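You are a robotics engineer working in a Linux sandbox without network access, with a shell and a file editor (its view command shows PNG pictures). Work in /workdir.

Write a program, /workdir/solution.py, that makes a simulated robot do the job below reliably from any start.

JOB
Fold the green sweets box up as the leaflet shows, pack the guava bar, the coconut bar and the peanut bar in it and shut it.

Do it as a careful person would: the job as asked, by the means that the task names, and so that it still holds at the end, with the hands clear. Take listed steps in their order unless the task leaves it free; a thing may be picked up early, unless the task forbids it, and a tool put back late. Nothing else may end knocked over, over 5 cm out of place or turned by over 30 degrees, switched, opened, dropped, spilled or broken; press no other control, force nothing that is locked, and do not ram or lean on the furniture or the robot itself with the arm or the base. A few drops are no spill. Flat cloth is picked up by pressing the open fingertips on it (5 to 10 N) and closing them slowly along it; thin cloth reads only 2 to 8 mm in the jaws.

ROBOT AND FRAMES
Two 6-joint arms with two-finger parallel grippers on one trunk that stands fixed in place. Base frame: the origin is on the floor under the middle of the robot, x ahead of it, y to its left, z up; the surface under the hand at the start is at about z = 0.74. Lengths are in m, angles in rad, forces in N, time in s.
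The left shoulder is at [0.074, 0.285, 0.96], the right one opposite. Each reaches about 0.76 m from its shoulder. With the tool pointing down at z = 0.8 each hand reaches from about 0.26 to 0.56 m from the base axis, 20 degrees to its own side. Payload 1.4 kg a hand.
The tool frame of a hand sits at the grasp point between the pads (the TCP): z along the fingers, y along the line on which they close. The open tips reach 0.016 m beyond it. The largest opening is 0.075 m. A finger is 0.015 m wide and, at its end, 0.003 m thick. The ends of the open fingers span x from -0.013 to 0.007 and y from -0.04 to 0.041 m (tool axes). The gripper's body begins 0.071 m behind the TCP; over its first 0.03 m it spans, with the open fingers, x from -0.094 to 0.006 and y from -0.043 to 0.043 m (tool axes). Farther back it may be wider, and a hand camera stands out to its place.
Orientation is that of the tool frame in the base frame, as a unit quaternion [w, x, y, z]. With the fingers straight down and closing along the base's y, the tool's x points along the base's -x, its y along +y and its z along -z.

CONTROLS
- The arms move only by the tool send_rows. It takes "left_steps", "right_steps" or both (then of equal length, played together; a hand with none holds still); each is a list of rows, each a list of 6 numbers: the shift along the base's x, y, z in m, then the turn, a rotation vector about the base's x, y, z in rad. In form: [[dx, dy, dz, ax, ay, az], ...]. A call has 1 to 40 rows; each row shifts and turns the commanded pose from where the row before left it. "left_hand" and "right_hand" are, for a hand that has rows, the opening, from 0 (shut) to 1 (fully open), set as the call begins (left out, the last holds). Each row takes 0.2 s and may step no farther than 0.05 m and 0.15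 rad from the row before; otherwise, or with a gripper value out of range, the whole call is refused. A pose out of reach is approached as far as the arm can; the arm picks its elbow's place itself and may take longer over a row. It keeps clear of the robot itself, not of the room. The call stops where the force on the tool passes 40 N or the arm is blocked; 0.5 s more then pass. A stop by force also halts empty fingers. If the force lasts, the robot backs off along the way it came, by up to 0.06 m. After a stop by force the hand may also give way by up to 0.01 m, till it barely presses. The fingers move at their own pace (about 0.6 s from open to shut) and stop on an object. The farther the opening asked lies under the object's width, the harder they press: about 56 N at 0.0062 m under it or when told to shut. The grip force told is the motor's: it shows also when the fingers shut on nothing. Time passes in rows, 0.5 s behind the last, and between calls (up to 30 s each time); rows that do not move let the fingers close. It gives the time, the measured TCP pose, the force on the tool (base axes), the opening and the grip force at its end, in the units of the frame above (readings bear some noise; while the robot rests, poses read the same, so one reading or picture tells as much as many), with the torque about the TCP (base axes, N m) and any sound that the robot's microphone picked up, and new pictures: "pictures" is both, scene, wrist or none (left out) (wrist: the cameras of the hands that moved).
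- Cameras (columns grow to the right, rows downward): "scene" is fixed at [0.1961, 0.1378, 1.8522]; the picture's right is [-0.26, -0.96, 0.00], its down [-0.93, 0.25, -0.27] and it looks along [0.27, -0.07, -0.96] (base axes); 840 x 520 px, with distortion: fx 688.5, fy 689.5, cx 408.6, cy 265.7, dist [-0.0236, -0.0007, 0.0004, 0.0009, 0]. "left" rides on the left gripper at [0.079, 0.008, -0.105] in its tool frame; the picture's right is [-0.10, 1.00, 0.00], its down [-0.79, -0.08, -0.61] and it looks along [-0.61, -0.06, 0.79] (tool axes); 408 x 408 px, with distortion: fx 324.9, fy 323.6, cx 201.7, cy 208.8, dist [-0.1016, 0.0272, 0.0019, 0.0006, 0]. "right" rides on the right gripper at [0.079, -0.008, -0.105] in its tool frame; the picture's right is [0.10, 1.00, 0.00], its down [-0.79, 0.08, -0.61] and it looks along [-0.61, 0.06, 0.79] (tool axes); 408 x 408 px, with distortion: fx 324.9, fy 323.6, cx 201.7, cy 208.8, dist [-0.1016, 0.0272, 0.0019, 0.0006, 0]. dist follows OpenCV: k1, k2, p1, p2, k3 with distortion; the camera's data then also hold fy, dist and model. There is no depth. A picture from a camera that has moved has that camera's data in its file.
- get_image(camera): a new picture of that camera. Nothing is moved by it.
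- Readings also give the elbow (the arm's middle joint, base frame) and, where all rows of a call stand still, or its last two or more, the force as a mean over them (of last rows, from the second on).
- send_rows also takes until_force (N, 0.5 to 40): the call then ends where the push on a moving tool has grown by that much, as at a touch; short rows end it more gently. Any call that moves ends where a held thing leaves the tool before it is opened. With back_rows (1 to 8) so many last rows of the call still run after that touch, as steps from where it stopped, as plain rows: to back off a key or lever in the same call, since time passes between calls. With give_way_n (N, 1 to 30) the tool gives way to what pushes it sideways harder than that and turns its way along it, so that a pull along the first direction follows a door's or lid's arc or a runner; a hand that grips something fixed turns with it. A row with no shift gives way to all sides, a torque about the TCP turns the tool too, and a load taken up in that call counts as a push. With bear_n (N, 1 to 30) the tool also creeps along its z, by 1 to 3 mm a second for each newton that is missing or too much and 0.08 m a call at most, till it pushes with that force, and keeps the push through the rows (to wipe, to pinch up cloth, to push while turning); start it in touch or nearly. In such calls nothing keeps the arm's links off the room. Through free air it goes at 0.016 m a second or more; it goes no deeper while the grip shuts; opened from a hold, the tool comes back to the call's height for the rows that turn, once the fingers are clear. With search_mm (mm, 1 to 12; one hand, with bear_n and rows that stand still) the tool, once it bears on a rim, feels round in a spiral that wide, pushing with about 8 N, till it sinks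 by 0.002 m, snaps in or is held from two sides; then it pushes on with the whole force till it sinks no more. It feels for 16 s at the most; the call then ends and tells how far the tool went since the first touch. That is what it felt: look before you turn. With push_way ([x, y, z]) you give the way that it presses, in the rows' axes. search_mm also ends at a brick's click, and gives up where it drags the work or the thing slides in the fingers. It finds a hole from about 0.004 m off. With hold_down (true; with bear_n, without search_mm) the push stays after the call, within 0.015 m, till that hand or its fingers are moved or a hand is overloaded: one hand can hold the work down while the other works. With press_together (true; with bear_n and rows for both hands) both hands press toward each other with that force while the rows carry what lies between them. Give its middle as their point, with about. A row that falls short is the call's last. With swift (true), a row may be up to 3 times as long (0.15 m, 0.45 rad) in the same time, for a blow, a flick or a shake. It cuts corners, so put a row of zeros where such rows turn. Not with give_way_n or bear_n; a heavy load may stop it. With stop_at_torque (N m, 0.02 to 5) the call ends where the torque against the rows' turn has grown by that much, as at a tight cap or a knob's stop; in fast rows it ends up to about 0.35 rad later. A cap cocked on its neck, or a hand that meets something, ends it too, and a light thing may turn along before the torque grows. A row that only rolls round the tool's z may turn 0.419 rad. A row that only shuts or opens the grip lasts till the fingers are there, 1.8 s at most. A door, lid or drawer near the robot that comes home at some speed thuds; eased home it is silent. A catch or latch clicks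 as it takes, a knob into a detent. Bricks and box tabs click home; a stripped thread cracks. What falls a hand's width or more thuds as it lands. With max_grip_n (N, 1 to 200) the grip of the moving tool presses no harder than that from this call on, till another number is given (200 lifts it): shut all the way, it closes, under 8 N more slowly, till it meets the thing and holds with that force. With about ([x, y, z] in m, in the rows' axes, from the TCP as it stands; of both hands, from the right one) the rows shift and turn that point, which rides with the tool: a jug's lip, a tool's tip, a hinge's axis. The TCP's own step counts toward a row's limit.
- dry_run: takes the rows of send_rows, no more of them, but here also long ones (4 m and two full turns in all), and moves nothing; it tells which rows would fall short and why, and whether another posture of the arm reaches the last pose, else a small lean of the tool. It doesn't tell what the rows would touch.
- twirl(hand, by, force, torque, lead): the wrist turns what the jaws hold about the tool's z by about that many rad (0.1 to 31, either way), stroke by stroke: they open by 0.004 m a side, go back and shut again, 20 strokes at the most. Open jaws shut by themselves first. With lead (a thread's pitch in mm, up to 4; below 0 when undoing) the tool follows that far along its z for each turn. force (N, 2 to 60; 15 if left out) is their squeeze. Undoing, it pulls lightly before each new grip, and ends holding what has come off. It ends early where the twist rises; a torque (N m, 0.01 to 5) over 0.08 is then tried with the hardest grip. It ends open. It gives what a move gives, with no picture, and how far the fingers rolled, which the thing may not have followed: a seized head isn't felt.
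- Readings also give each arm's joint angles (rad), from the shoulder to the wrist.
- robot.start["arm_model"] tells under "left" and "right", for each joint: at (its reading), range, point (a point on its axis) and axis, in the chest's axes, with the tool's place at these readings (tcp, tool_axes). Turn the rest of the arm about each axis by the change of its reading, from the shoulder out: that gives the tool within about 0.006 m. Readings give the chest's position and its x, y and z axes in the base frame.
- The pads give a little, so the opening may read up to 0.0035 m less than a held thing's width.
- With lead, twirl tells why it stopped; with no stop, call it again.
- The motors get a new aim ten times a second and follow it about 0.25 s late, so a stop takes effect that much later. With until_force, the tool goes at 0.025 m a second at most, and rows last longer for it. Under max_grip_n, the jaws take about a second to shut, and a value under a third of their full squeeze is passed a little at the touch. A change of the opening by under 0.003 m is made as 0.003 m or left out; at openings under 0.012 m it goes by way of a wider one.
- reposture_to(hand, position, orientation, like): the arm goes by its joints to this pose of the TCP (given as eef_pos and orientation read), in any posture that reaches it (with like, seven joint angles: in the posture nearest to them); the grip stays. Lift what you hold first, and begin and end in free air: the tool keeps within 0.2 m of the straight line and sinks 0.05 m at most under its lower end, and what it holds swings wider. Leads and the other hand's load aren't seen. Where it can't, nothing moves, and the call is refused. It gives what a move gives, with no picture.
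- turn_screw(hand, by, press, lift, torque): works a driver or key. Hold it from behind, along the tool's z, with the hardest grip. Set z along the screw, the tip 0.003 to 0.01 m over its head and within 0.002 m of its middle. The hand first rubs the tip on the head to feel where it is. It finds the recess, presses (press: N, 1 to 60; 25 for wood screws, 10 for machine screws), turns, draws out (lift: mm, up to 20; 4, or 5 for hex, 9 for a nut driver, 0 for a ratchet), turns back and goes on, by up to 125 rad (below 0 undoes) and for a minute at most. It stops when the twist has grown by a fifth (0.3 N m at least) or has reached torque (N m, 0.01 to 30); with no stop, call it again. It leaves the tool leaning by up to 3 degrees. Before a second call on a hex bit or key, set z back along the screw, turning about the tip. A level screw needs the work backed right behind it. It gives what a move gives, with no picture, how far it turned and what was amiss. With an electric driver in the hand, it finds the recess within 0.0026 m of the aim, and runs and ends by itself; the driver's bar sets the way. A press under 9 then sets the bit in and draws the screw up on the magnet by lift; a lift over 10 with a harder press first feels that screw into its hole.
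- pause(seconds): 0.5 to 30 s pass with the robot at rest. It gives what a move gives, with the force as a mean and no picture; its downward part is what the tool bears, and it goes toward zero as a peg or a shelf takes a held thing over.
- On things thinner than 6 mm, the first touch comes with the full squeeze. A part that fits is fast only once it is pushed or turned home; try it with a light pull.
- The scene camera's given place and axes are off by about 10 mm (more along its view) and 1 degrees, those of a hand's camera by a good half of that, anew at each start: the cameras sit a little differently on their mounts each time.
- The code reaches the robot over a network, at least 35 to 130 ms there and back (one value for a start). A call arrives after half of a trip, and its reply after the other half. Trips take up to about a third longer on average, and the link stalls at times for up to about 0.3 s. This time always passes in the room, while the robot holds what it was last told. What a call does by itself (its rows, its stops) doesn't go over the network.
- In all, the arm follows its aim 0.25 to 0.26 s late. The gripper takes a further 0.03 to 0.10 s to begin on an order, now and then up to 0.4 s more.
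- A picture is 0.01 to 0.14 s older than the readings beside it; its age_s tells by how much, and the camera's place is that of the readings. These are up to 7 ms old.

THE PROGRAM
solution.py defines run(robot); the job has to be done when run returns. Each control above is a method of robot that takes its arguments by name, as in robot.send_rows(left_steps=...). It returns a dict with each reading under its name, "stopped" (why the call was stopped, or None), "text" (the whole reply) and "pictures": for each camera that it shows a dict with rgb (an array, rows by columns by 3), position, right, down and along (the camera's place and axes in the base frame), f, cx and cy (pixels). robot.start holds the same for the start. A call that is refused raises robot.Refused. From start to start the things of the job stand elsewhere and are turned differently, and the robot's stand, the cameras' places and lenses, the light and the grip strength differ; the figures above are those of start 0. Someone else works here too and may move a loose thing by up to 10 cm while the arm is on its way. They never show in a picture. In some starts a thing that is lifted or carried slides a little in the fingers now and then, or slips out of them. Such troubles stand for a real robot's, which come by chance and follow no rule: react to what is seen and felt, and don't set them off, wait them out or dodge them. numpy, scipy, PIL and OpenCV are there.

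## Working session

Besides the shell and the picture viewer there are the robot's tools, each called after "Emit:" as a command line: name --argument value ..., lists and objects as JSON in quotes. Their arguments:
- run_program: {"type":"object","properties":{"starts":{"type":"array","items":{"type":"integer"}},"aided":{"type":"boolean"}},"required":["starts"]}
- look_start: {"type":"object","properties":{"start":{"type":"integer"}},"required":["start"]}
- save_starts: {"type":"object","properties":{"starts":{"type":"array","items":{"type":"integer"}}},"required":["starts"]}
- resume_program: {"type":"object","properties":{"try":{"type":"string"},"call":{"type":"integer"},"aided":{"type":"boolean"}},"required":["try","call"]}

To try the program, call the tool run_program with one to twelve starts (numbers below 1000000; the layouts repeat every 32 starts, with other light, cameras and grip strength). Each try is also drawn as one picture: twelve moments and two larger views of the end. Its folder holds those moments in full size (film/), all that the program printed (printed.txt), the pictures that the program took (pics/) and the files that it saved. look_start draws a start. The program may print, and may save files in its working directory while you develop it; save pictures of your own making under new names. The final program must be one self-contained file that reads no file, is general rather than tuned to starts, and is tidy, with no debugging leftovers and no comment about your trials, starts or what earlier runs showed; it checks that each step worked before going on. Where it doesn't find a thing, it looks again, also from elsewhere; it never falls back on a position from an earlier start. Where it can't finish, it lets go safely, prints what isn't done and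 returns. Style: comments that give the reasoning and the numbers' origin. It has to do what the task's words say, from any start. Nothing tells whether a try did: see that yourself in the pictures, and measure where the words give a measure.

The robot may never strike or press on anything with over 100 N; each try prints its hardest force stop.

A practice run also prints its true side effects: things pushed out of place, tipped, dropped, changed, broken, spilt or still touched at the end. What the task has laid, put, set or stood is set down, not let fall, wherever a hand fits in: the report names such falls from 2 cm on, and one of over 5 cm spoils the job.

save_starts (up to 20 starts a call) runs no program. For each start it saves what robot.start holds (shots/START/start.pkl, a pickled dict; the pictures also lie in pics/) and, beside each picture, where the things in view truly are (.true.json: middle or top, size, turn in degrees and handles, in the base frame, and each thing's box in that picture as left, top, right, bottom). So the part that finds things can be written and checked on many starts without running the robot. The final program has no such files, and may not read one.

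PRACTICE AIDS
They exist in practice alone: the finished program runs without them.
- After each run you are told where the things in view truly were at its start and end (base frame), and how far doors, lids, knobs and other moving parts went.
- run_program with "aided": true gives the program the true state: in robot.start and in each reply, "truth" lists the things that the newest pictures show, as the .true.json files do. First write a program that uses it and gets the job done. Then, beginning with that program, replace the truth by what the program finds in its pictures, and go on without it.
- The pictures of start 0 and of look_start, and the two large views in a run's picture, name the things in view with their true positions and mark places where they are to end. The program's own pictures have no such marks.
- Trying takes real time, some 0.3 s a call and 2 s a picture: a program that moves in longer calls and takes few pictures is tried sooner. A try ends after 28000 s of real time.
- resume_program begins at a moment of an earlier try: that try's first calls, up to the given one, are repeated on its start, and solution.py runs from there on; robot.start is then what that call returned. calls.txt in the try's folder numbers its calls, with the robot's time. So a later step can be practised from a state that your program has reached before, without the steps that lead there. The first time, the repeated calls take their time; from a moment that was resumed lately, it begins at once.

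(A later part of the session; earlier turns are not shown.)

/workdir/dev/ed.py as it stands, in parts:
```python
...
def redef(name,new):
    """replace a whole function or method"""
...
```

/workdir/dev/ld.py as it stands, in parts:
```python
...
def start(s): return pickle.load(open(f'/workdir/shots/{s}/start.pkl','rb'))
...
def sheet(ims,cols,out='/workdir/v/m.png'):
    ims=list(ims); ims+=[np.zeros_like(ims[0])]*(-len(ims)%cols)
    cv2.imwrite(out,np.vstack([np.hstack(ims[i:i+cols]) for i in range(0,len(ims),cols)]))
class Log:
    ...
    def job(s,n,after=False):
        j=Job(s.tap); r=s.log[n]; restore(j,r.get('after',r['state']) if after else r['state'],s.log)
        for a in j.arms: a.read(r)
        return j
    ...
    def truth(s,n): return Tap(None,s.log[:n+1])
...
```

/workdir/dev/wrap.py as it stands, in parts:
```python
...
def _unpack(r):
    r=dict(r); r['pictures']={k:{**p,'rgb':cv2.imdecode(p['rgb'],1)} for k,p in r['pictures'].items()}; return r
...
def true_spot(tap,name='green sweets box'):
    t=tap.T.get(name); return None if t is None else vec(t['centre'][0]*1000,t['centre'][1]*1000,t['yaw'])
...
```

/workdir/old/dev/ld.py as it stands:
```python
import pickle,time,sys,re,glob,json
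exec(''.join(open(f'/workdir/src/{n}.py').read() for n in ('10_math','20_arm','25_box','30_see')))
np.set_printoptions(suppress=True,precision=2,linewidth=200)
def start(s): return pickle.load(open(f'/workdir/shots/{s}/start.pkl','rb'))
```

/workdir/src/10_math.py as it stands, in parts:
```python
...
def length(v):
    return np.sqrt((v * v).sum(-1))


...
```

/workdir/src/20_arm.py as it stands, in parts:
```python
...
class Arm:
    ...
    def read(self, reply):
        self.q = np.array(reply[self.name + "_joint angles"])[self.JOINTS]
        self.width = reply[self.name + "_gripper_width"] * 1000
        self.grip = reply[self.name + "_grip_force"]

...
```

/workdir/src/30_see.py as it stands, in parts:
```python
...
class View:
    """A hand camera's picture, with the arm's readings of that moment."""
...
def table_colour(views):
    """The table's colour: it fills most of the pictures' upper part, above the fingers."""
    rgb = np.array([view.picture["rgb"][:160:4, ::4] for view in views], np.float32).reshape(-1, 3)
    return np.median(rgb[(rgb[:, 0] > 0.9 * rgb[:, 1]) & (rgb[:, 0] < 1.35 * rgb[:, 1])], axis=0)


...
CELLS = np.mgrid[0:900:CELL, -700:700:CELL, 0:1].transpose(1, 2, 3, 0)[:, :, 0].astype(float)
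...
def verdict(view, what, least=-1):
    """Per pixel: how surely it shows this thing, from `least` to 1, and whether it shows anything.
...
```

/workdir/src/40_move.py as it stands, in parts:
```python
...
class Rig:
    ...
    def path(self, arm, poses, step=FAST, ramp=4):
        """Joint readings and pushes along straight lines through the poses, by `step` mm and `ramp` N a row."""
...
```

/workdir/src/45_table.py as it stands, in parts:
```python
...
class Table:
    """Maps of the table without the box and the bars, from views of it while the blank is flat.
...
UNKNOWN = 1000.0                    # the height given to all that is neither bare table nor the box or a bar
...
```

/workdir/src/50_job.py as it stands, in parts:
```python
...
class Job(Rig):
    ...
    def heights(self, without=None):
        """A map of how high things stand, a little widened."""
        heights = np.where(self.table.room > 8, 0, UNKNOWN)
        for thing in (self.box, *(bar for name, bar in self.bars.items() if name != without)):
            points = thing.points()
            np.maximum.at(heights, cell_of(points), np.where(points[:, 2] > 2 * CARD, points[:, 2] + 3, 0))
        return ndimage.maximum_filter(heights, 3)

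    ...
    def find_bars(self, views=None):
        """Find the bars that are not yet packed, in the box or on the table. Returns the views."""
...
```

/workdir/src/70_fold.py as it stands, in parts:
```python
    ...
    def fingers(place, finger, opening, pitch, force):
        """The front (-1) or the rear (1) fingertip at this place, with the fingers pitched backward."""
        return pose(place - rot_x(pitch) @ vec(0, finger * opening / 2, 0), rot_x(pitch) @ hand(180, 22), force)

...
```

```bash
cd /workdir && ls runs/067_start89 runs/067_start89/film | head -30; cat dev/reach.py
```

```text
runs/067_start89:
calls.txt
film
film.png
full.txt
log.pkl
pics
printed.txt
solution.py

runs/067_start89/film:
00_0s.png
01_56s.png
02_110s.png
03_159s.png
04_228s.png
05_331s.png
06_543s.png
07_747s.png
08_985s.png
09_1159s.png
10_1357s.png
11_1577s.png
exec(open('/workdir/dev/ld.py').read())
class Fake(Job):
    def play(s,goals,openings=(),wait=0,look=False,**o):
        for a,g in goals.items():
            for q,p in g:
                a.advance(q,p); a.q=q.copy()
                c=a.camera(q)[0]; s.cam=min(s.cam,c[0]-np.interp(c[2],(100,125,250),(200,165,100)))
        for a,w in dict(openings).items(): a.width={0:7,58:70}.get(w,w)
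        s.clicks=2
        return [None]
    def confirm(s,*a,**k): pass
    def path(s,arm,poses,*a,**k):
        g=Job.path(s,arm,poses,*a,**k)
        if poses: s.give=max(s.give,np.degrees(length(turn_of(arm.pose(g[-1][0])[1]@poses[-1][1].T))))
        return g
def fake(L,n):
    j=L.job(n); j.__class__=Fake; j.cam=999; j.give=0; return j
def reach(L,n,step,spots):
    out=[]
    for spot in spots:
        j=fake(L,n); j.box=Box(*spot,j.box.angles)
        try: step(j); out.append('%2.0f%s'%(j.give,'c' if j.cam<0 else ' '))
        except Trouble as e: out.append(' X ')
    return ' '.join(out)
```

```bash
cd /workdir && dev/x <<'E'
L=Log('067_start89')
T=L.truth(11)
for k,v in T.T.items(): print(k,np.round(v['centre'],3),v.get('turn'),v.get('size'))
j=L.job(11,True)
print(j.box.spot,{n:b.spot for n,b in j.bars.items()})
ims=[]
im=cv2.imread('/workdir/runs/067_start89/film/00_0s.png'); print(im.shape)
def m(a): return cv2.resize(cv2.cvtColor(np.clip(a,0,255).astype(np.uint8),cv2.COLOR_GRAY2BGR)[::-1,::-1],None,fx=1.5,fy=1.5,interpolation=cv2.INTER_NEAREST)
a=m(j.table.support*4); b=m(np.where(j.heights()==UNKNOWN,255,j.heights()*6))
print(a.shape,CELLS[0,0],CELLS[-1,-1])
top=np.hstack([a,b]); im=cv2.resize(im,(top.shape[1],int(im.shape[0]*top.shape[1]/im.shape[1])))
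cv2.imwrite('/workdir/v/m.png',np.vstack([im,top]))
E
```

```text
green sweets box [ 0.5 -0.1  0.7] None [0.166, 0.113, 0.003]
guava bar [0.5 0.4 0.7] None [0.085, 0.042, 0.017]
coconut bar [ 0.6 -0.4  0.7] None [0.085, 0.042, 0.017]
peanut bar [0.5 0.2 0.7] None [0.085, 0.042, 0.017]
[486.5 -73.8 154.3] {'guava': array([276., 620.,   0.]), 'coconut': array([ 620., -360.,   66.]), 'peanut': array([488., 216.,  54.])}
(400, 640, 3)
(338, 525, 3) [   0. -700.    0.] [896. 696.   0.]
```

View /workdir/v/m.png

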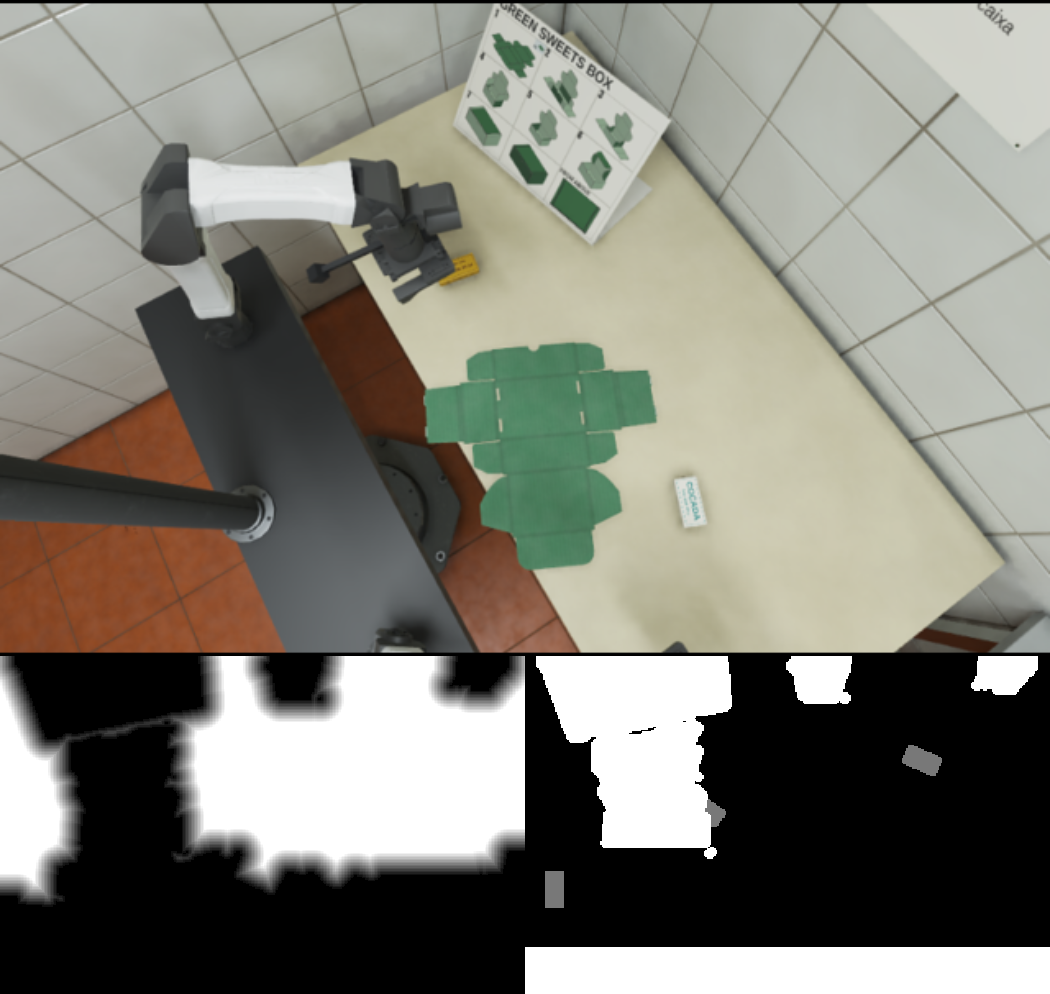

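```bash
cd /workdir && cat src/30_see.py | head -110; dev/x <<'E'
L=Log('067_start89')
ns=[n for n in range(1,7) if L.log[n]['pictures']]
j=L.job(11,True)
print(ns,[a.table_colour for a in j.arms])
ims=[];vs=[]
for n in ns[:4]:
    r=_unpack(L.log[n])
    jj=L.job(n)
    for a,b in zip(jj.arms,j.arms): a.table_colour=b.table_colour; a.errors=b.errors
    vs+=[View(a,r['pictures'][a.name]) for a in jj.arms]
for name in ('left','right'):
    own=[v for v in vs if v.arm.name==name]
    ims+=[cv2.resize(v.picture['rgb'][...,::-1],(272,272)) for v in own]
    ims+=[cv2.resize(cv2.cvtColor(((verdict(v,'table').prod(2)+1)*127).astype(np.uint8),cv2.COLOR_GRAY2BGR),(272,272)) for v in own]
sheet(ims,4)
E
```

```text
# ---------------------------------------------------------------- seeing the box

class View:
    """A hand camera's picture, with the arm's readings of that moment."""

    def __init__(self, arm, picture):
        self.arm, self.q, self.picture = arm, arm.q.copy(), picture

    @property
    def camera(self):
        return self.arm.camera(self.q)

    def project(self, points, camera=None):
        """The pixels of points; far outside the picture for points that are out of view."""
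        place, axes = camera or self.camera
        local, lens = (points - place) @ axes, self.picture
        x, y = (local[..., i] / np.maximum(local[..., 2], 1) for i in (0, 1))
        k1, k2, p1, p2, k3 = lens["dist"]
        r = np.minimum(x * x + y * y, 2.0)
        gain = 1 + r * (k1 + r * (k2 + r * k3))
        u = lens["f"] * (x * gain + 2 * p1 * x * y + p2 * (r + 2 * x * x)) + lens["cx"]
        v = lens["fy"] * (y * gain + p1 * (r + 2 * y * y) + 2 * p2 * x * y) + lens["cy"]
        return np.stack([u, v], -1)

    @cached_property
    def tints(self):
        """Per pixel: green less red; green over red and blue over green, as shares; 1 if it shows anything.

        The table's colour counts as white, which takes out the camera's cast and brightness, and shade
        does not change the shares. Wide dark grey patches show nothing: they are the grippers.
        """
        colours = cv2.GaussianBlur(self.picture["rgb"] / self.arm.table_colour, (0, 0), 0.6)
        red, green, blue = colours.transpose(2, 0, 1)
        greenness, blueness = (green - red) / (green + red + 0.06), (blue - green) / (blue + green + 0.06)
        dark = ((colours.max(2) < 0.5) & (np.abs(greenness) < GREEN) & (blueness > -0.25)).astype(np.uint8)
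        dark = cv2.dilate(cv2.morphologyEx(dark, cv2.MORPH_OPEN, np.ones((7, 7))), np.ones((3, 3)))
        return np.dstack([green - red, greenness, blueness, 1 - dark])


GREEN = 0.12                        # the card's greenness is 0.2 or more, the table's 0


def sample(image, pixels):
    pixels = np.clip(pixels, -1e4, 1e4).astype(np.float32)
    return cv2.remap(image, pixels[..., 0], pixels[..., 1], cv2.INTER_LINEAR)


def table_colour(views):
    """The table's colour: it fills most of the pictures' upper part, above the fingers."""
    rgb = np.array([view.picture["rgb"][:160:4, ::4] for view in views], np.float32).reshape(-1, 3)
    return np.median(rgb[(rgb[:, 0] > 0.9 * rgb[:, 1]) & (rgb[:, 0] < 1.35 * rgb[:, 1])], axis=0)


def match_borders(view, tints, camera, box, reach):
    """Look across each border that the box should show for the end of the green, within `reach` pixels.

    Returns points, ways outward, panels, pixels per mm, and how many pixels outward the border is seen
    (NaN where it is missing).
    """
    points, out, panel = box.borders(camera[0])
    pixels = view.project(points, camera)
    across = view.project(points + out, camera) - pixels
    shown = (sample(tints, pixels[None] + unit(across) * vec(-3, 3)[:, None, None])[..., 3] > 0.99).all(0)
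    points, out, panel, pixels, across = (part[shown] for part in (points, out, panel, pixels, across))
    if not shown.any():
        return points, out, panel, np.zeros(0), np.zeros(0)
    steps = np.arange(-reach - 3, reach + 3.1, 0.5)
    profiles = sample(tints, pixels[:, None] + unit(across)[:, None] * steps[:, None])
    excess, share, _, shows = profiles.transpose(2, 0, 1)
    inside, outside = share[:, :-12], ndimage.minimum_filter1d(share, 5)[:, 10:-2]
    slope = -ndimage.gaussian_filter1d(excess, 1.2, axis=1, order=1)
    before, peak, after = slope[:, 5:-7], slope[:, 6:-6], slope[:, 7:-5]
    edge = ((inside > GREEN) & (outside < 0.6 * inside) & (shows[:, 12:] > 0.99)
            & (peak >= np.maximum(before, after)) & (peak > 0.002))
    score = np.where(edge, peak * np.exp(-2 * (steps[6:-6] / reach) ** 2), 0)
    best = np.arange(len(points)), score.argmax(1)
    fine = 0.25 * (before - after)[best] / ((before - 2 * peak + after)[best] - 1e-9)
    return points, out, panel, length(across), np.where(edge[best], steps[6:-6][best[1]] + fine, np.nan)


class Fit(NamedTuple):
    box: Box
    seen: int                       # points of its borders that the pictures show
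    missing: int                    # and those that they should show but do not
    score: float                    # how much of the pictures' borders it explains, less what it makes up
    amiss: list                     # the panels whose borders are mostly missing
    covariance: np.ndarray          # of its shift and turn

    def holds(self, share=0.7, count=100):
        return self.seen >= max(count, share * (self.seen + self.missing))


def fit_box(views, box, doubts, loose=30, hover=False, reaches=(20, 14, 10, 7, 5, 4, 3, 3)):
    """Move and bend the box till its borders lie on those in the pictures.

    It may be off by about `loose` mm, and each crease by its `doubts` in degrees. Play in the joints
    shifts each camera by about 1.5 mm and 0.3 degrees; with `hover` the box shifts and tilts instead.
    """
    box, cameras = box.bent({}), [view.camera for view in views]
    tints = [view.tints for view in views]
    spread = np.r_[(40, 40, 40, 0.1, 0.1, 0.2) if hover else (loose, loose, 1.5, 0.015, 0.015, loose / 150),
                   np.radians([doubts.get(name, 0) for name in CREASES]),
                   np.tile([1.5, 1.5, 1.5, 0.005, 0.005, 0.005], len(views)) * (not hover)] + 1e-6
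    total = np.zeros(len(spread))
    for reach in reaches:
        turns, shifts = (part[1:] for part in box.panels())
        pivots = np.einsum("pij,pj->pi", turns, [PANELS[name][1] for name in CREASES]) + shifts
        hinges = np.einsum("pij,pj->pi", turns, [cross(PANELS[name][2], UP) for name in CREASES])
        rows, misses, panels, patches = [], [], [], []
        for i, view in enumerate(views):
[2, 3, 4, 5] [array([255., 254., 221.], dtype=float32), array([202., 201., 177.], dtype=float32)]
```

View /workdir/v/m.png

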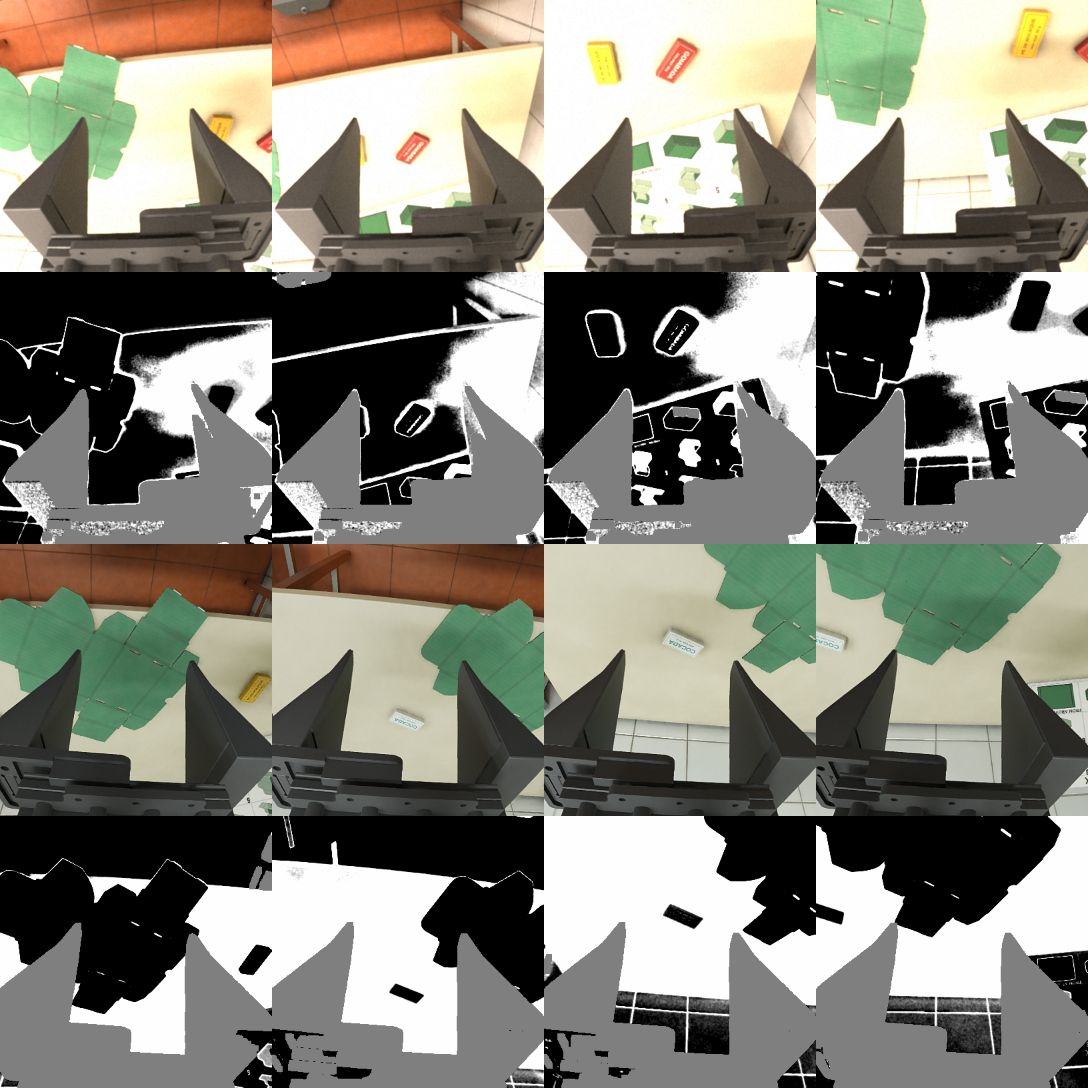

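```bash
cd /workdir && sed -n 140,189p src/30_see.py; grep -n "def verdict" -A32 src/*.py | cut -d- -f3- | head -60
```

```text
CELL = 4                            # mm; maps of the table reach from x = 0 to 900 and from y = -700 to 700
CELLS = np.mgrid[0:900:CELL, -700:700:CELL, 0:1].transpose(1, 2, 3, 0)[:, :, 0].astype(float)


def cell_of(points):
    """The map's row and column under points, as an index."""
    cells = np.rint((points[..., :2] - CELLS[0, 0, :2]) / CELL).astype(int)
    return np.clip(cells[..., 0], 0, CELLS.shape[0] - 1), np.clip(cells[..., 1], 0, CELLS.shape[1] - 1)


def from_above(views, verdicts, height=0):
    """A map of what the views say, from -1 to 1, as if all that they show lay at this height.

    verdicts: for each view a picture of two layers, its verdict and whether it shows anything.
    """
    seen = np.array([sample(image, view.project(CELLS + UP * height)) for view, image in zip(views, verdicts)])
    return ((seen[..., 0] * seen[..., 1]).sum(0) / (seen[..., 1].sum(0) + 0.2)).astype(np.float32)


def verdict(view, what, least=-1):
    """Per pixel: how surely it shows this thing, from `least` to 1, and whether it shows anything.

    The numbers are the tints that lie midway between the thing's own and those of its surroundings.
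    """
    _, green, blue, shows = view.tints.transpose(2, 0, 1)
    margins = {"card": [(green - GREEN) / 0.05],
               "table": [(0.08 - np.abs(green)) / 0.02, (0.028 - blue) / 0.01, (blue + 0.15) / 0.02],
               "guava": [(-0.18 - green) / 0.1, (blue + 0.12) / 0.05],
               "peanut": [(-0.27 - blue) / 0.1, (green + 0.25) / 0.05],
               "coconut": [(blue - 0.028) / 0.02, (green + 0.1) / 0.05]}[what]
    return np.dstack([np.clip(np.min(margins, axis=0), least, 1), shows])


def search_box(views, box, yaws):
    """Of all places on the table and these turns, those at which the box's faces are seen green best."""
    points, verdicts = Box(0, 0, 0, box.angles).faces()[::2], [verdict(view, "card") for view in views]
    levels, rim = 16 * np.rint(points[:, 2] / 16), 80
    maps = {level: np.pad(from_above(views, verdicts, level), rim) for level in set(levels)}
    rows, columns = CELLS.shape[:2]
    best = -np.inf, box
    for yaw in yaws:
        cells = np.rint(points @ rot_z(yaw).T / CELL).astype(int) + rim
        score = sum(maps[level][i:i + rows, j:j + columns] for (i, j, _), level in zip(cells, levels))
        if score.max() > best[0]:
            best = score.max(), Box(*CELLS.reshape(-1, 3)[score.argmax(), :2], yaw, box.angles)
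    return best[1]



    """Per pixel: how surely it shows this thing, from `least` to 1, and whether it shows anything.

    The numbers are the tints that lie midway between the thing's own and those of its surroundings.
    """
    _, green, blue, shows = view.tints.transpose(2, 0, 1)
    margins = {"card": [(green - GREEN) / 0.05],
               "table": [(0.08 - np.abs(green)) / 0.02, (0.028 - blue) / 0.01, (blue + 0.15) / 0.02],
               "guava": [(-0.18 - green) / 0.1, (blue + 0.12) / 0.05],
               "peanut": [(-0.27 - blue) / 0.1, (green + 0.25) / 0.05],
               "coconut": [(blue - 0.028) / 0.02, (green + 0.1) / 0.05]}[what]
    return np.dstack([np.clip(np.min(margins, axis=0), least, 1), shows])


def search_box(views, box, yaws):
    """Of all places on the table and these turns, those at which the box's faces are seen green best."""
    points, verdicts = Box(0, 0, 0, box.angles).faces()[::2], [verdict(view, "card") for view in views]
    levels, rim = 16 * np.rint(points[:, 2] / 16), 80
    maps = {level: np.pad(from_above(views, verdicts, level), rim) for level in set(levels)}
    rows, columns = CELLS.shape[:2]
    best = -np.inf, box
    for yaw in yaws:
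        cells = np.rint(points @ rot_z(yaw).T / CELL).astype(int) + rim
        score = sum(maps[level][i:i + rows, j:j + columns] for (i, j, _), level in zip(cells, levels))
        if score.max() > best[0]:
            best = score.max(), Box(*CELLS.reshape(-1, 3)[score.argmax(), :2], yaw, box.angles)
    return best[1]
```

```bash
cd /workdir && ls shots | wc -l && dev/x <<'E'
seen={}
for d in sorted(glob.glob('/workdir/runs/0[4-6]*_start*')):
    s=int(re.search(r'start(\d+)',d)[1])
    if s in seen or not os.path.exists(d+'/log.pkl'): continue
    try:
        log=pickle.load(open(d+'/log.pkl','rb')); r=_unpack(log[0])
        seen[s]=r['pictures']
    except Exception as e: pass
for d in glob.glob('/workdir/shots/*'):
    s=int(os.path.basename(d))
    if s not in seen: seen[s]=start(s)['pictures']
out=[]
for s,p in seen.items():
    for c in ('left','right'):
        if c not in p: continue
        rgb=p[c]['rgb'][:330:3,::3].reshape(-1,3).astype(float)
        m=(rgb[:,0]>0.9*rgb[:,1])&(rgb[:,0]<1.35*rgb[:,1])&(rgb[:,1]>110)
        if m.sum()>300: out.append((np.median(rgb[m],0),s,c,(rgb[m]>251).mean(0)))
out.sort(key=lambda o:-o[0][1])
print(len(out))
for o in out[:14]+out[-4:]: print(o[1],o[2],o[0],o[3].round(2).tolist())
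print(np.percentile([o[0][1] for o in out],[5,25,50,75,95]))
E
```

```text
32
126
89 left [255. 254. 225.] [0.83, 0.7, 0.02]
22 right [246. 252. 226.] [0.3, 0.52, 0.0]
26 right [231. 227. 200.] [0.0, 0.0, 0.0]
11 right [215. 213. 170.] [0.0, 0.01, 0.0]
45 right [221. 210. 178.] [0.0, 0.0, 0.0]
74 left [223. 209. 177.] [0.0, 0.0, 0.0]
58 right [228. 208. 166.] [0.0, 0.0, 0.0]
24 right [214. 207. 170.] [0.0, 0.0, 0.0]
15 right [208. 205. 174.] [0.0, 0.0, 0.0]
19 right [214. 205. 168.] [0.0, 0.0, 0.0]
31 right [199. 204. 181.] [0.0, 0.0, 0.0]
73 left [214. 200. 171.] [0.0, 0.0, 0.0]
73 right [206. 199. 173.] [0.0, 0.0, 0.0]
28 right [212. 199. 165.] [0.0, 0.0, 0.0]
35 left [153. 139. 106.] [0.0, 0.0, 0.0]
51 left [152. 139. 101.] [0.0, 0.0, 0.0]
1 left [138. 137. 117.] [0.0, 0.0, 0.0]
53 left [142. 130. 106.] [0.0, 0.0, 0.0]
[147.  163.  176.5 189.8 207.8]
```

```bash
cd /workdir && cat dev/barset.py dev/bartest.py; sed -n 111,140p src/30_see.py; cat src/32_calibrate.py
```

```text
# collects all close looks at bars
exec(open('/workdir/dev/ld.py').read())
out=[]
for d in sorted(glob.glob('runs/06[1-9]*/log.pkl')+glob.glob('runs/0[7-9]*/log.pkl')):
    try: L=Log(d.split('/')[1])
    except Exception: continue
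    if not L.log[-1].get('truth') and not L.log[0].get('truth'): continue
    for n,r in enumerate(L.log):
        w=r.get('where','')
        if r['pictures'] and w.split(':')[0] in ('pick_up','park','draw_nearer'):
            j=L.job(n); v=L.views(n)[0]; T=L.truth(n); hp=v.arm.pose()[0]
            name=min(j.bars,key=lambda k:length((j.bars[k].place-hp)[:2]))
            aim=j.bars[name].spot
            if w.startswith('park'): aim=vec(*v.arm.pose(v.arm.goal)[0][:2],0); 
            shown=[t for t in r.get('truth',[]) if t['name']==name+' bar']
            m=next((k for k in range(n,min(n+25,len(L.log))) if any(t['name']==name+' bar' for t in L.log[k].get('truth',[])) and L.log[k]['pictures']),n)
            t=true_spot(L.truth(m),name+' bar')
            dd=j.box.spot-true_spot(T)
            if w.startswith('park'): name=min(BARS,key=lambda k:length((true_spot(T,k+' bar')-aim)[:2])); t=true_spot(T,name+' bar')
            v.tints; v.camera
            out.append(dict(run=d[5:-8],n=n,name=name,aim=aim,true=vec(*(j.box.place+rot_z(wrap(dd[2]))@((t-true_spot(T))*(1,1,0)))[:2],t[2]+wrap(dd[2])),view=v,support=j.table.support,w=w.split()[0]))
pickle.dump(out,open('/tmp/barset.pkl','wb')); print(len(out))
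exec(open('/workdir/dev/ld.py').read())
S=pickle.load(open('/tmp/barset.pkl','rb'))
class J: pass
def test(names=BARS,show=True):
    res=[]
    for s in S:
        if s['name'] not in names: continue
        j=J(); j.table=J(); j.table.support=s['support']; j.bars={}
        off=s['true']-s['aim']; moved=length(off[:2])>25 or abs(wrap(2*off[2])/2)>15
        try: e=see_bar(j,s['name'],s['view'],s['aim'])-s['true']; e=vec(*(e*(1,1,0)@rot_z(s['true'][2]))[:2],wrap(2*e[2])/2)
        except Trouble: e=None
        res.append((s,moved,e))
        if show and ((e is None)!=moved or (e is not None and (abs(e[0])>14 or abs(e[1])>9 or abs(e[2])>6))): print(s['run'],s['n'],s['w'],s['name'],'moved' if moved else '',off[:2].round(),None if e is None else e.round())
    for name in names:
        E=np.array([e for s,m,e in res if s['name']==name and e is not None]); print(name,len(E),'rms',np.sqrt((E**2).mean(0)).round(1),'rejects',sum(e is None for s,m,e in res if s['name']==name),'moved',sum(m for s,m,e in res if s['name']==name))
    return res
            points, out, panel, scale, miss = match_borders(view, tints[i], cameras[i], box, reach)
            row = np.zeros((len(points), len(spread)))
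            row[:, :6] = np.hstack([out, cross(points - box.place, out)])
            row[:, 6:22] = (cross(hinges, points[:, None] - pivots) * out[:, None]).sum(2) * HANGS[panel]
            row[:, 22 + 6 * i:28 + 6 * i] = -np.hstack([out, cross(points - cameras[i][0], out)])
            rows.append(row * scale[:, None] * spread)
            misses.append(miss)
            panels.append(panel)
            patches.append(view.project(points, cameras[i]) // 6 @ (1, 100) + 1e4 * i)
        rows, misses = np.vstack(rows), np.concatenate(misses)
        found, seen = ~np.isnan(misses), np.abs(misses) < 1.5
        rows, misses = rows[found], misses[found]
        step = np.zeros(len(spread))
        for _ in range(3):
            # Neighbouring points err alike, so each counts as if it were 1.5 pixels off.
            weights = 1 / 1.5 ** 2 / (1 + ((misses - rows @ step) / (reach / 3)) ** 2)
            normal = rows.T * weights @ rows + np.eye(len(spread))
            step = np.linalg.solve(normal, rows.T @ (weights * misses) - total)
        total += step
        step = step * spread
        box.place, box.axes = box.place + step[:3], turn(step[3:6]) @ box.axes
        box.angles = {name: box.angles[name] + change for name, change in zip(CREASES, np.degrees(step[6:22]))}
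        cameras = [(place + move[:3], turn(move[3:]) @ axes)
                   for (place, axes), move in zip(cameras, step[22:].reshape(-1, 6))]
    # Borders that fall together in a picture must count once, so the score counts patches of six pixels.
    panels, patches = np.concatenate(panels), np.concatenate(patches)
    score = len(set(patches[seen])) - len(set(patches[~seen]) - set(patches[seen]))
    amiss = [name for number, name in enumerate(NAMES) if np.where(seen, -0.5, 1)[panels == number].sum() > 5]
    return Fit(box, seen.sum(), (~seen).sum(), score, amiss, (np.linalg.inv(normal) * np.outer(spread, spread))[:6, :6])

# ---------------------------------------------------------------- calibrating the arms

# The corners of the open fingertips that a hand's camera sees, from the gripper's given sizes.
SEEN_TIPS = np.array([(6, -39.2, 0), (6, 39.2, 0)])


def find_fingertips(views):
    """Pixels of the two open fingers' ends. They are dark in every picture; the ground behind changes."""
    stack = np.array([view.picture["rgb"].max(2) for view in views], np.float32)
    image = cv2.GaussianBlur(np.percentile(stack, 75, axis=0), (0, 0), 0.6)
    tips, zoom = [], 4
    for column in (40, 218):        # wide windows round where the camera's given place puts the tips
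        window = cv2.resize(image[110:270, column:column + 150], None, fx=zoom, fy=zoom)
        dark, light = np.percentile(window[-60:], 15), np.median(window[:100])
        for _ in range(2):
            labels = cv2.connectedComponents((window < (dark + light) / 2).astype(np.uint8))[1]
            rows, columns = np.nonzero(labels == np.bincount(labels[-1], minlength=2)[1:].argmax() + 1)
            if not len(rows):
                raise Trouble("the fingertips do not show in the pictures")
            top, middle = max(rows.min(), 5 * zoom), columns[rows <= rows.min() + 3 * zoom].mean()
            light = np.median(window[top - 5 * zoom:top - 2 * zoom, max(0, int(middle) - 8):int(middle) + 8])
        tips.append((column + (middle + 0.5) / zoom - 0.5, 110 + top / zoom - 0.5))
    return np.array(tips)


class Sighting:
    """The flat blank as one camera saw it: its size is known, so it tells where that camera really was."""

    def __init__(self, view, guess):
        fit = fit_box([view], guess, {}, hover=True, reaches=(48, 36, 26, 18, 12, 8, 5, 4, 3, 3))
        self.view, self.good, box = view, fit.holds(0.75, 70), fit.box
        place, axes = view.camera
        self.local = axes.T @ (box.place - place), axes.T @ box.axes
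        # Play in the joints adds about 0.8 mm and 0.2 degrees at the fingertips.
        play = np.diag([0.8] * 3 + [0.003] * 3)
        play[:3, 3:] = cross(np.eye(3), box.place - view.arm.pose(view.q)[0]).T * 0.003
        self.weights = np.linalg.inv(np.linalg.cholesky(fit.covariance * 0.5 + play @ play.T))


def calibrate(arms, sets, tips):
    """Fit the arms' errors to sets of sightings, each with the rough (x, y, turn) of the blank that it shows.

    Returns the blanks' true spots, and for each set the share of its sightings that agree with them.
    """
    # The sheet's figures: cameras off by 6 mm (more along their view) and 0.6 degrees, hands by a few degrees.
    spread = np.array([(6, 6, 12, 0.01, 0.01, 0.01), (0.02, 0.04, 0.04, 0.06, 0.025, 0.025),
                       (1e-4, 0.002, 0.002, 0.006, 0.006, 1e-4)])
    guesses = np.array([spot for spot, _ in sets])
    groups = [[(number, s) for number, (_, sightings) in enumerate(sets) for s in sightings if s.view.arm is arm]
              for arm in arms]
    if not all(groups):
        raise Trouble("a hand's camera has not seen the blank")

    def misses(x):
        spots = guesses + x[36:].reshape(-1, 3) * (10, 10, 1)
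        priors, sighted = [x[:36]], []
        for arm, errors, group in zip(arms, x[:36].reshape(2, 3, 6), groups):
            arm.errors = errors * spread
            priors.append((group[0][1].view.project(SEEN_TIPS, arm.mount()) - tips[arm]).ravel() / 0.7)
            spot = spots[[number for number, _ in group]]
            place, axes = arm.camera(np.array([s.view.q for _, s in group]))
            place = place + np.einsum("nij,nj->ni", axes, [s.local[0] for _, s in group])
            axes = axes @ np.array([s.local[1] for _, s in group])
            twist = Rotation.from_matrix(axes) * Rotation.from_rotvec(-np.radians(spot[:, 2:]) * UP)
            off = np.hstack([place - spot * (1, 1, 0), twist.as_rotvec()])
            sighted.append(np.einsum("nij,nj->ni", [s.weights for _, s in group], off))
        return np.concatenate(priors), np.vstack(sighted), spots

    x = np.r_[np.ravel([arm.errors / spread for arm in arms]), np.zeros(guesses.size)]
    for scale in (np.inf, 12, 6, 4):
        # A sighting that disagrees with the rest counts for less and less.
        trust = 1 / np.sqrt(1 + (length(misses(x)[1])[:, None] / scale) ** 2)
        x = least_squares(lambda x: np.r_[(m := misses(x))[0], (m[1] * trust).ravel()], x, max_nfev=5).x
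    _, sighted, spots = misses(x)
    numbers = np.array([number for group in groups for number, _ in group])
    return spots, [np.mean(length(sighted[numbers == number]) < 8) for number in range(len(sets))]
```

```bash
cd /workdir && dev/e <<'E'
rep('''    """The table's colour: it fills most of the pictures' upper part, above the fingers."""
    rgb = np.array([view.picture["rgb"][:160:4, ::4] for view in views], np.float32).reshape(-1, 3)
    return np.median(rgb[(rgb[:, 0] > 0.9 * rgb[:, 1]) & (rgb[:, 0] < 1.35 * rgb[:, 1])], axis=0)
''','''    """The table's colour: it fills most of the pictures' upper part, above the fingers.

    Where a bright camera clips it, only its darker parts have the right tint.
    """
    rgb = np.array([view.picture["rgb"][:160:4, ::4] for view in views], np.float32).reshape(-1, 3)
    rgb = rgb[(rgb[:, 0] > 0.9 * rgb[:, 1]) & (rgb[:, 0] < 1.35 * rgb[:, 1])]
    return np.median(rgb[(rgb.max(1) < CLIPPED) & (rgb[:, 2] > 0.75 * np.median(rgb[:, 2]))], axis=0)
''')
rep('''GREEN = 0.12                        # the card's greenness is 0.2 or more, the table's 0
''','''GREEN = 0.12                        # the card's greenness is 0.2 or more, the table's 0
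CLIPPED = 250                       # from here on, a pixel's colour value may be cut off
''')
rep('''    margins = {"card"''','''    if what == "table":             # with its green cut off, the cream table looks bluer than it is
        blue = np.where((view.picture["rgb"][..., 1:] < CLIPPED) @ (-1, 1) > 0, 0, blue)
    margins = {"card"''')
E
cat > dev/exptest.py <<'E'
exec(open('/workdir/dev/ld.py').read())
def expose(pic,g): return dict(pic,rgb=np.clip(pic['rgb']*g+np.random.randn(*pic['rgb'].shape)*0,0,255).astype(np.uint8)) if g!=1 else pic
def bearings(run,level=None,show=False):
    L=Log(run); n1=[n for n in range(1,30) if 'after' in L.log[n]][0]; j=L.job(n1,True)
    ns=[n for n in range(1,7) if L.log[n]['pictures']][:4]; vs=[]
    old=[a.table_colour for a in j.arms]
    for n in ns:
        r=_unpack(L.log[n])
        for a,c in zip(j.arms,old):
            a.read(r); vs.append(View(a,expose(r['pictures'][a.name],level/c[1] if level else 1)))
    for a in j.arms: a.table_colour=table_colour([v for v in vs if v.arm is a])
    was=j.table.support; j.table=Table(vs,j.box); j.find_bars(vs); T=L.truth(n1)
    d=j.box.spot-true_spot(T)
    zone=(CELLS[...,0]>330)&(CELLS[...,0]<640)&(np.abs(CELLS[...,1])<520)
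    tint=lambda c:np.round([(c[1]-c[0])/(c[1]+c[0]),(c[2]-c[1])/(c[2]+c[1])],3)
    print(run,level,'tint change',[(tint(a.table_colour)-tint(c)).round(3).tolist() for a,c in zip(j.arms,old)],'lost',int(((was>10)&(j.table.support==0)&zone).sum()),'won',int(((was==0)&(j.table.support>10)&zone).sum()),
      {n[0]:int(length((b.spot-true_spot(T,n+' bar')-d)[:2])) for n,b in j.bars.items()})
    return j,vs
E
dev/x <<'E'
exec(open('dev/exptest.py').read())
bearings('067_start89')
for run in ('067_start86','067_start88','067_start91','066_start74','066_start72'):
    for level in (None,250,270,290): bearings(run,level)
E
```

```text
067_start89 None tint change [[-0.05700000002980232, -0.008999999612569809], [-0.003000000026077032, 0.003000000026077032]] lost 0 won 3246 {'g': 7, 'c': 0, 'p': 4}
067_start86 None tint change [[0.004000000189989805, 0.0020000000949949026], [0.0, 0.0010000000474974513]] lost 0 won 0 {'g': 0, 'c': 7, 'p': 2}
067_start86 250 tint change [[-0.004000000189989805, -0.00800000037997961], [-0.003000000026077032, -0.017999999225139618]] lost 0 won 0 {'g': 0, 'c': 7, 'p': 2}
067_start86 270 tint change [[-0.003000000026077032, -0.010999999940395355], [-0.004999999888241291, -0.02800000086426735]] lost 1266 won 0 {'g': 0, 'c': 8, 'p': 2}
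067_start86 290 tint change [[-0.008999999612569809, -0.017999999225139618], [0.02500000037252903, -0.014999999664723873]] lost 2473 won 0 {'g': 20, 'c': 8, 'p': 40}
067_start88 None tint change [[0.004000000189989805, -0.0020000000949949026], [0.0, 0.0010000000474974513]] lost 0 won 0 {'g': 12, 'c': 19, 'p': 13}
067_start88 250 tint change [[-0.0020000000949949026, -0.010999999940395355], [-0.0020000000949949026, -0.012000000104308128]] lost 0 won 1 {'g': 12, 'c': 19, 'p': 13}
067_start88 270 tint change [[-0.003000000026077032, -0.014999999664723873], [-0.00800000037997961, -0.01600000075995922]] lost 0 won 4 {'g': 12, 'c': 19, 'p': 13}
067_start88 290 tint change [[-0.004000000189989805, -0.00800000037997961], [-0.004999999888241291, -0.013000000268220901]] lost 2807 won 4 {'g': 24, 'c': 1120, 'p': 13}
067_start91 None tint change [[-0.0010000000474974513, 0.00800000037997961], [-0.0020000000949949026, 0.004999999888241291]] lost 0 won 0 {'g': 4, 'c': 2, 'p': 5}
067_start91 250 tint change [[-0.009999999776482582, -0.017000000923871994], [-0.004999999888241291, -0.014000000432133675]] lost 0 won 0 {'g': 4, 'c': 2, 'p': 5}
067_start91 270 tint change [[-0.009999999776482582, -0.019999999552965164], [-0.009999999776482582, -0.019999999552965164]] lost 30 won 0 {'g': 4, 'c': 146, 'p': 5}
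067_start91 290 tint change [[0.004000000189989805, 0.07500000298023224], [-0.006000000052154064, -0.010999999940395355]] lost 521 won 0 {'g': 4, 'c': 146, 'p': 5}
066_start74 None tint change [[0.003000000026077032, 0.0010000000474974513], [0.0, 0.0]] lost 0 won 0 {'g': 4, 'c': 4, 'p': 3}
066_start74 250 tint change [[-0.009999999776482582, -0.032999999821186066], [0.0, -0.023000000044703484]] lost 0 won 0 {'g': 4, 'c': 1, 'p': 3}
066_start74 270 tint change [[-0.009999999776482582, -0.032999999821186066], [0.010999999940395355, -0.02500000037252903]] lost 206 won 0 {'g': 3, 'c': 87, 'p': 3}
066_start74 290 tint change [[-0.0020000000949949026, 0.04399999976158142], [0.04699999839067459, -0.03200000151991844]] lost 6145 won 0 {'g': 269, 'c': 142, 'p': 3}
066_start72 None tint change [[0.0, 0.003000000026077032], [0.0, 0.0]] lost 0 won 0 {'g': 6, 'c': 0, 'p': 5}
066_start72 250 tint change [[-0.0010000000474974513, -0.010999999940395355], [0.007000000216066837, -0.023000000044703484]] lost 0 won 6 {'g': 6, 'c': 0, 'p': 5}
066_start72 270 tint change [[-0.0010000000474974513, -0.013000000268220901], [0.014999999664723873, -0.014000000432133675]] lost 0 won 0 {'g': 6, 'c': 0, 'p': 5}
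066_start72 290 tint change [[-0.004999999888241291, -0.010999999940395355], [0.06700000166893005, -0.017999999225139618]] lost 1111 won 0 {'g': 6, 'c': 70, 'p': 6}
```

```bash
cd /workdir && dev/e <<'E'
redef('table_colour','''def table_colour(views):
    """The table's colour: it fills most of the pictures' upper part, above the fingers."""
    rgb = np.array([view.picture["rgb"][:160:4, ::4] for view in views], np.float32).reshape(-1, 3)
    rgb = rgb[(rgb[:, 0] > 0.9 * rgb[:, 1]) & (rgb[:, 0] < 1.35 * rgb[:, 1])]
    colour = np.median(rgb, axis=0)
    for channel in np.flatnonzero(colour > CLIPPED):
        # What a bright camera cuts off follows from the blue, in the ratio of parts that are just dark enough.
        near = rgb[np.abs(rgb[:, channel] - (CLIPPED - 6)) < 8]
        colour[channel] = colour[2] * np.median(near[:, channel] / near[:, 2])
    return colour
''')
E
sed -i 's/\[(tint(a.table_colour)-tint(c)).round(3).tolist() for a,c in zip(j.arms,old)\]/["%.3f %.3f"%tuple(tint(a.table_colour)-tint(c)) for a,c in zip(j.arms,old)]/' dev/exptest.py
dev/x <<'E'
exec(open('dev/exptest.py').read())
j,vs=bearings('067_start89'); print(j.left.table_colour)
for run in ('067_start86','067_start88','067_start91','066_start74','066_start72'):
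    for level in (250,270,285): bearings(run,level)
E
```

```text
067_start89 None tint change ['0.011 -0.067', '0.000 0.000'] lost 0 won 2238 {'g': 61, 'c': 0, 'p': 35}
[285.4 290.7 221. ]
067_start86 250 tint change ['-0.016 -0.001', '-0.014 0.001'] lost 0 won 0 {'g': 0, 'c': 7, 'p': 2}
067_start86 270 tint change ['-0.009 -0.015', '-0.025 -0.012'] lost 1266 won 0 {'g': 0, 'c': 7, 'p': 2}
067_start86 285 tint change ['-0.015 -0.016', '-0.023 -0.023'] lost 2224 won 0 {'g': 20, 'c': 8, 'p': 36}
067_start88 250 tint change ['-0.011 -0.001', '-0.005 -0.002'] lost 0 won 4 {'g': 12, 'c': 15, 'p': 13}
067_start88 270 tint change ['-0.014 -0.008', '-0.014 -0.009'] lost 0 won 4 {'g': 12, 'c': 15, 'p': 13}
067_start88 285 tint change ['-0.016 -0.012', '-0.005 -0.017'] lost 1656 won 4 {'g': 20, 'c': 19, 'p': 13}
067_start91 250 tint change ['-0.023 0.000', '-0.016 -0.001'] lost 0 won 0 {'g': 4, 'c': 2, 'p': 5}
067_start91 270 tint change ['-0.027 -0.008', '-0.018 -0.014'] lost 30 won 0 {'g': 4, 'c': 2, 'p': 5}
067_start91 285 tint change ['-0.026 -0.013', '-0.010 -0.018'] lost 244 won 0 {'g': 4, 'c': 143, 'p': 5}
066_start74 250 tint change ['-0.032 0.002', '-0.021 -0.002'] lost 0 won 0 {'g': 4, 'c': 4, 'p': 3}
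066_start74 270 tint change ['-0.015 -0.031', '-0.020 -0.016'] lost 207 won 0 {'g': 4, 'c': 1, 'p': 3}
066_start74 285 tint change ['-0.018 -0.034', '-0.012 -0.025'] lost 2829 won 0 {'g': 61, 'c': 138, 'p': 3}
066_start72 250 tint change ['-0.006 -0.001', '-0.023 -0.001'] lost 0 won 14 {'g': 6, 'c': 4, 'p': 5}
066_start72 270 tint change ['-0.005 -0.010', '-0.003 -0.020'] lost 0 won 0 {'g': 6, 'c': 0, 'p': 5}
066_start72 285 tint change ['-0.006 -0.015', '0.003 -0.024'] lost 0 won 0 {'g': 6, 'c': 70, 'p': 5}
```

```bash
cd /workdir && dev/x <<'E'
exec(open('dev/exptest.py').read())
j,vs=bearings('067_start89')
for a in j.arms:
    own=[v for v in vs if v.arm is a]
    rgb=np.array([cv2.GaussianBlur(v.picture["rgb"],(0,0),1)[:160:2,::2] for v in own],np.float32).reshape(-1,3)
    rgb=rgb[(rgb[:,0]>0.9*rgb[:,1])&(rgb[:,0]<1.35*rgb[:,1])]
    for lo in range(120,256,10):
        m=(rgb[:,2]>=lo)&(rgb[:,2]<lo+10)
        if m.sum()>200: print(a.name,lo,m.sum(),np.median(rgb[m],0),(np.median(rgb[m,:2]/rgb[m,2:],0)).round(2))
s=start(22)['pictures']['right']['rgb']; rgb=cv2.GaussianBlur(s,(0,0),1)[:200].reshape(-1,3).astype(float); rgb=rgb[(rgb[:,0]>0.9*rgb[:,1])&(rgb[:,0]<1.35*rgb[:,1])]
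for lo in range(120,256,10):
    m=(rgb[:,2]>=lo)&(rgb[:,2]<lo+10)
    if m.sum()>200: print(22,lo,m.sum(),np.median(rgb[m],0),(np.median(rgb[m,:2]/rgb[m,2:],0)).round(2))
E
```

```text
067_start89 None tint change ['0.011 -0.067', '0.000 0.000'] lost 0 won 2238 {'g': 61, 'c': 0, 'p': 35}
left 120 439 [183. 156. 125.] [1.5 1.2]
left 130 456 [195.5 170.  135. ] [1.5 1.3]
left 140 567 [230. 193. 145.] [1.6 1.3]
left 150 615 [242. 205. 155.] [1.6 1.3]
left 160 1889 [254. 223. 166.] [1.5 1.4]
left 170 2922 [254. 233. 174.] [1.5 1.3]
left 180 2606 [254. 243. 184.] [1.4 1.3]
left 190 2652 [254. 252. 194.] [1.3 1.3]
left 200 2617 [254. 254. 205.] [1.2 1.2]
left 210 2880 [254. 254. 215.] [1.2 1.2]
left 220 3591 [254. 254. 225.] [1.1 1.1]
left 230 3455 [254. 254. 235.] [1.1 1.1]
left 240 4703 [254. 254. 243.] [1. 1.]
left 250 8830 [254. 254. 254.] [1. 1.]
right 120 378 [161.  156.5 126. ] [1.3 1.2]
right 130 514 [168. 165. 136.] [1.2 1.2]
right 140 806 [176. 174. 146.] [1.2 1.2]
right 150 2516 [186. 183. 156.] [1.2 1.2]
right 160 4226 [194. 192. 166.] [1.2 1.2]
right 170 4209 [201. 199. 174.] [1.1 1.1]
right 180 9254 [208. 207. 185.] [1.1 1.1]
right 190 1801 [213. 212. 191.] [1.1 1.1]
22 120 294 [169. 154. 125.] [1.4 1.2]
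22 130 239 [176. 164. 134.] [1.3 1.2]
22 150 223 [183. 185. 155.] [1.2 1.2]
22 160 266 [190. 195. 165.] [1.2 1.2]
22 170 363 [200. 205. 175.] [1.1 1.2]
22 180 518 [210. 216. 185.] [1.1 1.2]
22 190 3972 [221. 227. 195.] [1.1 1.2]
22 200 3814 [227. 234. 204.] [1.1 1.1]
22 210 3283 [235. 242. 215.] [1.1 1.1]
22 220 6126 [246. 253. 225.] [1.1 1.1]
22 230 8460 [252. 254. 233.] [1.1 1.1]
22 240 1545 [254. 254. 246.] [1. 1.]
```

Emit:
save_starts --starts '[1000,1001,1002,1003,1004,1005,1006,1007,1008,1009,1010,1011,1012,1013,1014,1015,1016,1017,1018,1019]'

```text
shots/1000: start.pkl, pics/000_scene.true.json, pics/000_right.true.json, pics/000_left.true.json
shots/1001: start.pkl, pics/000_scene.true.json, pics/000_right.true.json, pics/000_left.true.json
shots/1002: start.pkl, pics/000_scene.true.json, pics/000_right.true.json, pics/000_left.true.json
shots/1003: start.pkl, pics/000_scene.true.json, pics/000_right.true.json, pics/000_left.true.json
shots/1004: start.pkl, pics/000_scene.true.json, pics/000_right.true.json, pics/000_left.true.json
shots/1005: start.pkl, pics/000_scene.true.json, pics/000_right.true.json, pics/000_left.true.json
shots/1006: start.pkl, pics/000_scene.true.json, pics/000_right.true.json, pics/000_left.true.json
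shots/1007: start.pkl, pics/000_scene.true.json, pics/000_right.true.json, pics/000_left.true.json
shots/1008: start.pkl, pics/000_scene.true.json, pics/000_right.true.json, pics/000_left.true.json
shots/1009: start.pkl, pics/000_scene.true.json, pics/000_right.true.json, pics/000_left.true.json
shots/1010: start.pkl, pics/000_scene.true.json, pics/000_right.true.json, pics/000_left.true.json
shots/1011: start.pkl, pics/000_scene.true.json, pics/000_right.true.json, pics/000_left.true.json
shots/1012: start.pkl, pics/000_scene.true.json, pics/000_right.true.json, pics/000_left.true.json
shots/1013: start.pkl, pics/000_scene.true.json, pics/000_right.true.json, pics/000_left.true.json
shots/1014: start.pkl, pics/000_scene.true.json, pics/000_right.true.json, pics/000_left.true.json
shots/1015: start.pkl, pics/000_scene.true.json, pics/000_right.true.json, pics/000_left.true.json
shots/1016: start.pkl, pics/000_scene.true.json, pics/000_right.true.json, pics/000_left.true.json
shots/1017: start.pkl, pics/000_scene.true.json, pics/000_right.true.json, pics/000_left.true.json
shots/1018: start.pkl, pics/000_scene.true.json, pics/000_right.true.json, pics/000_left.true.json
shots/1019: start.pkl, pics/000_scene.true.json, pics/000_right.true.json, pics/000_left.true.json
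```

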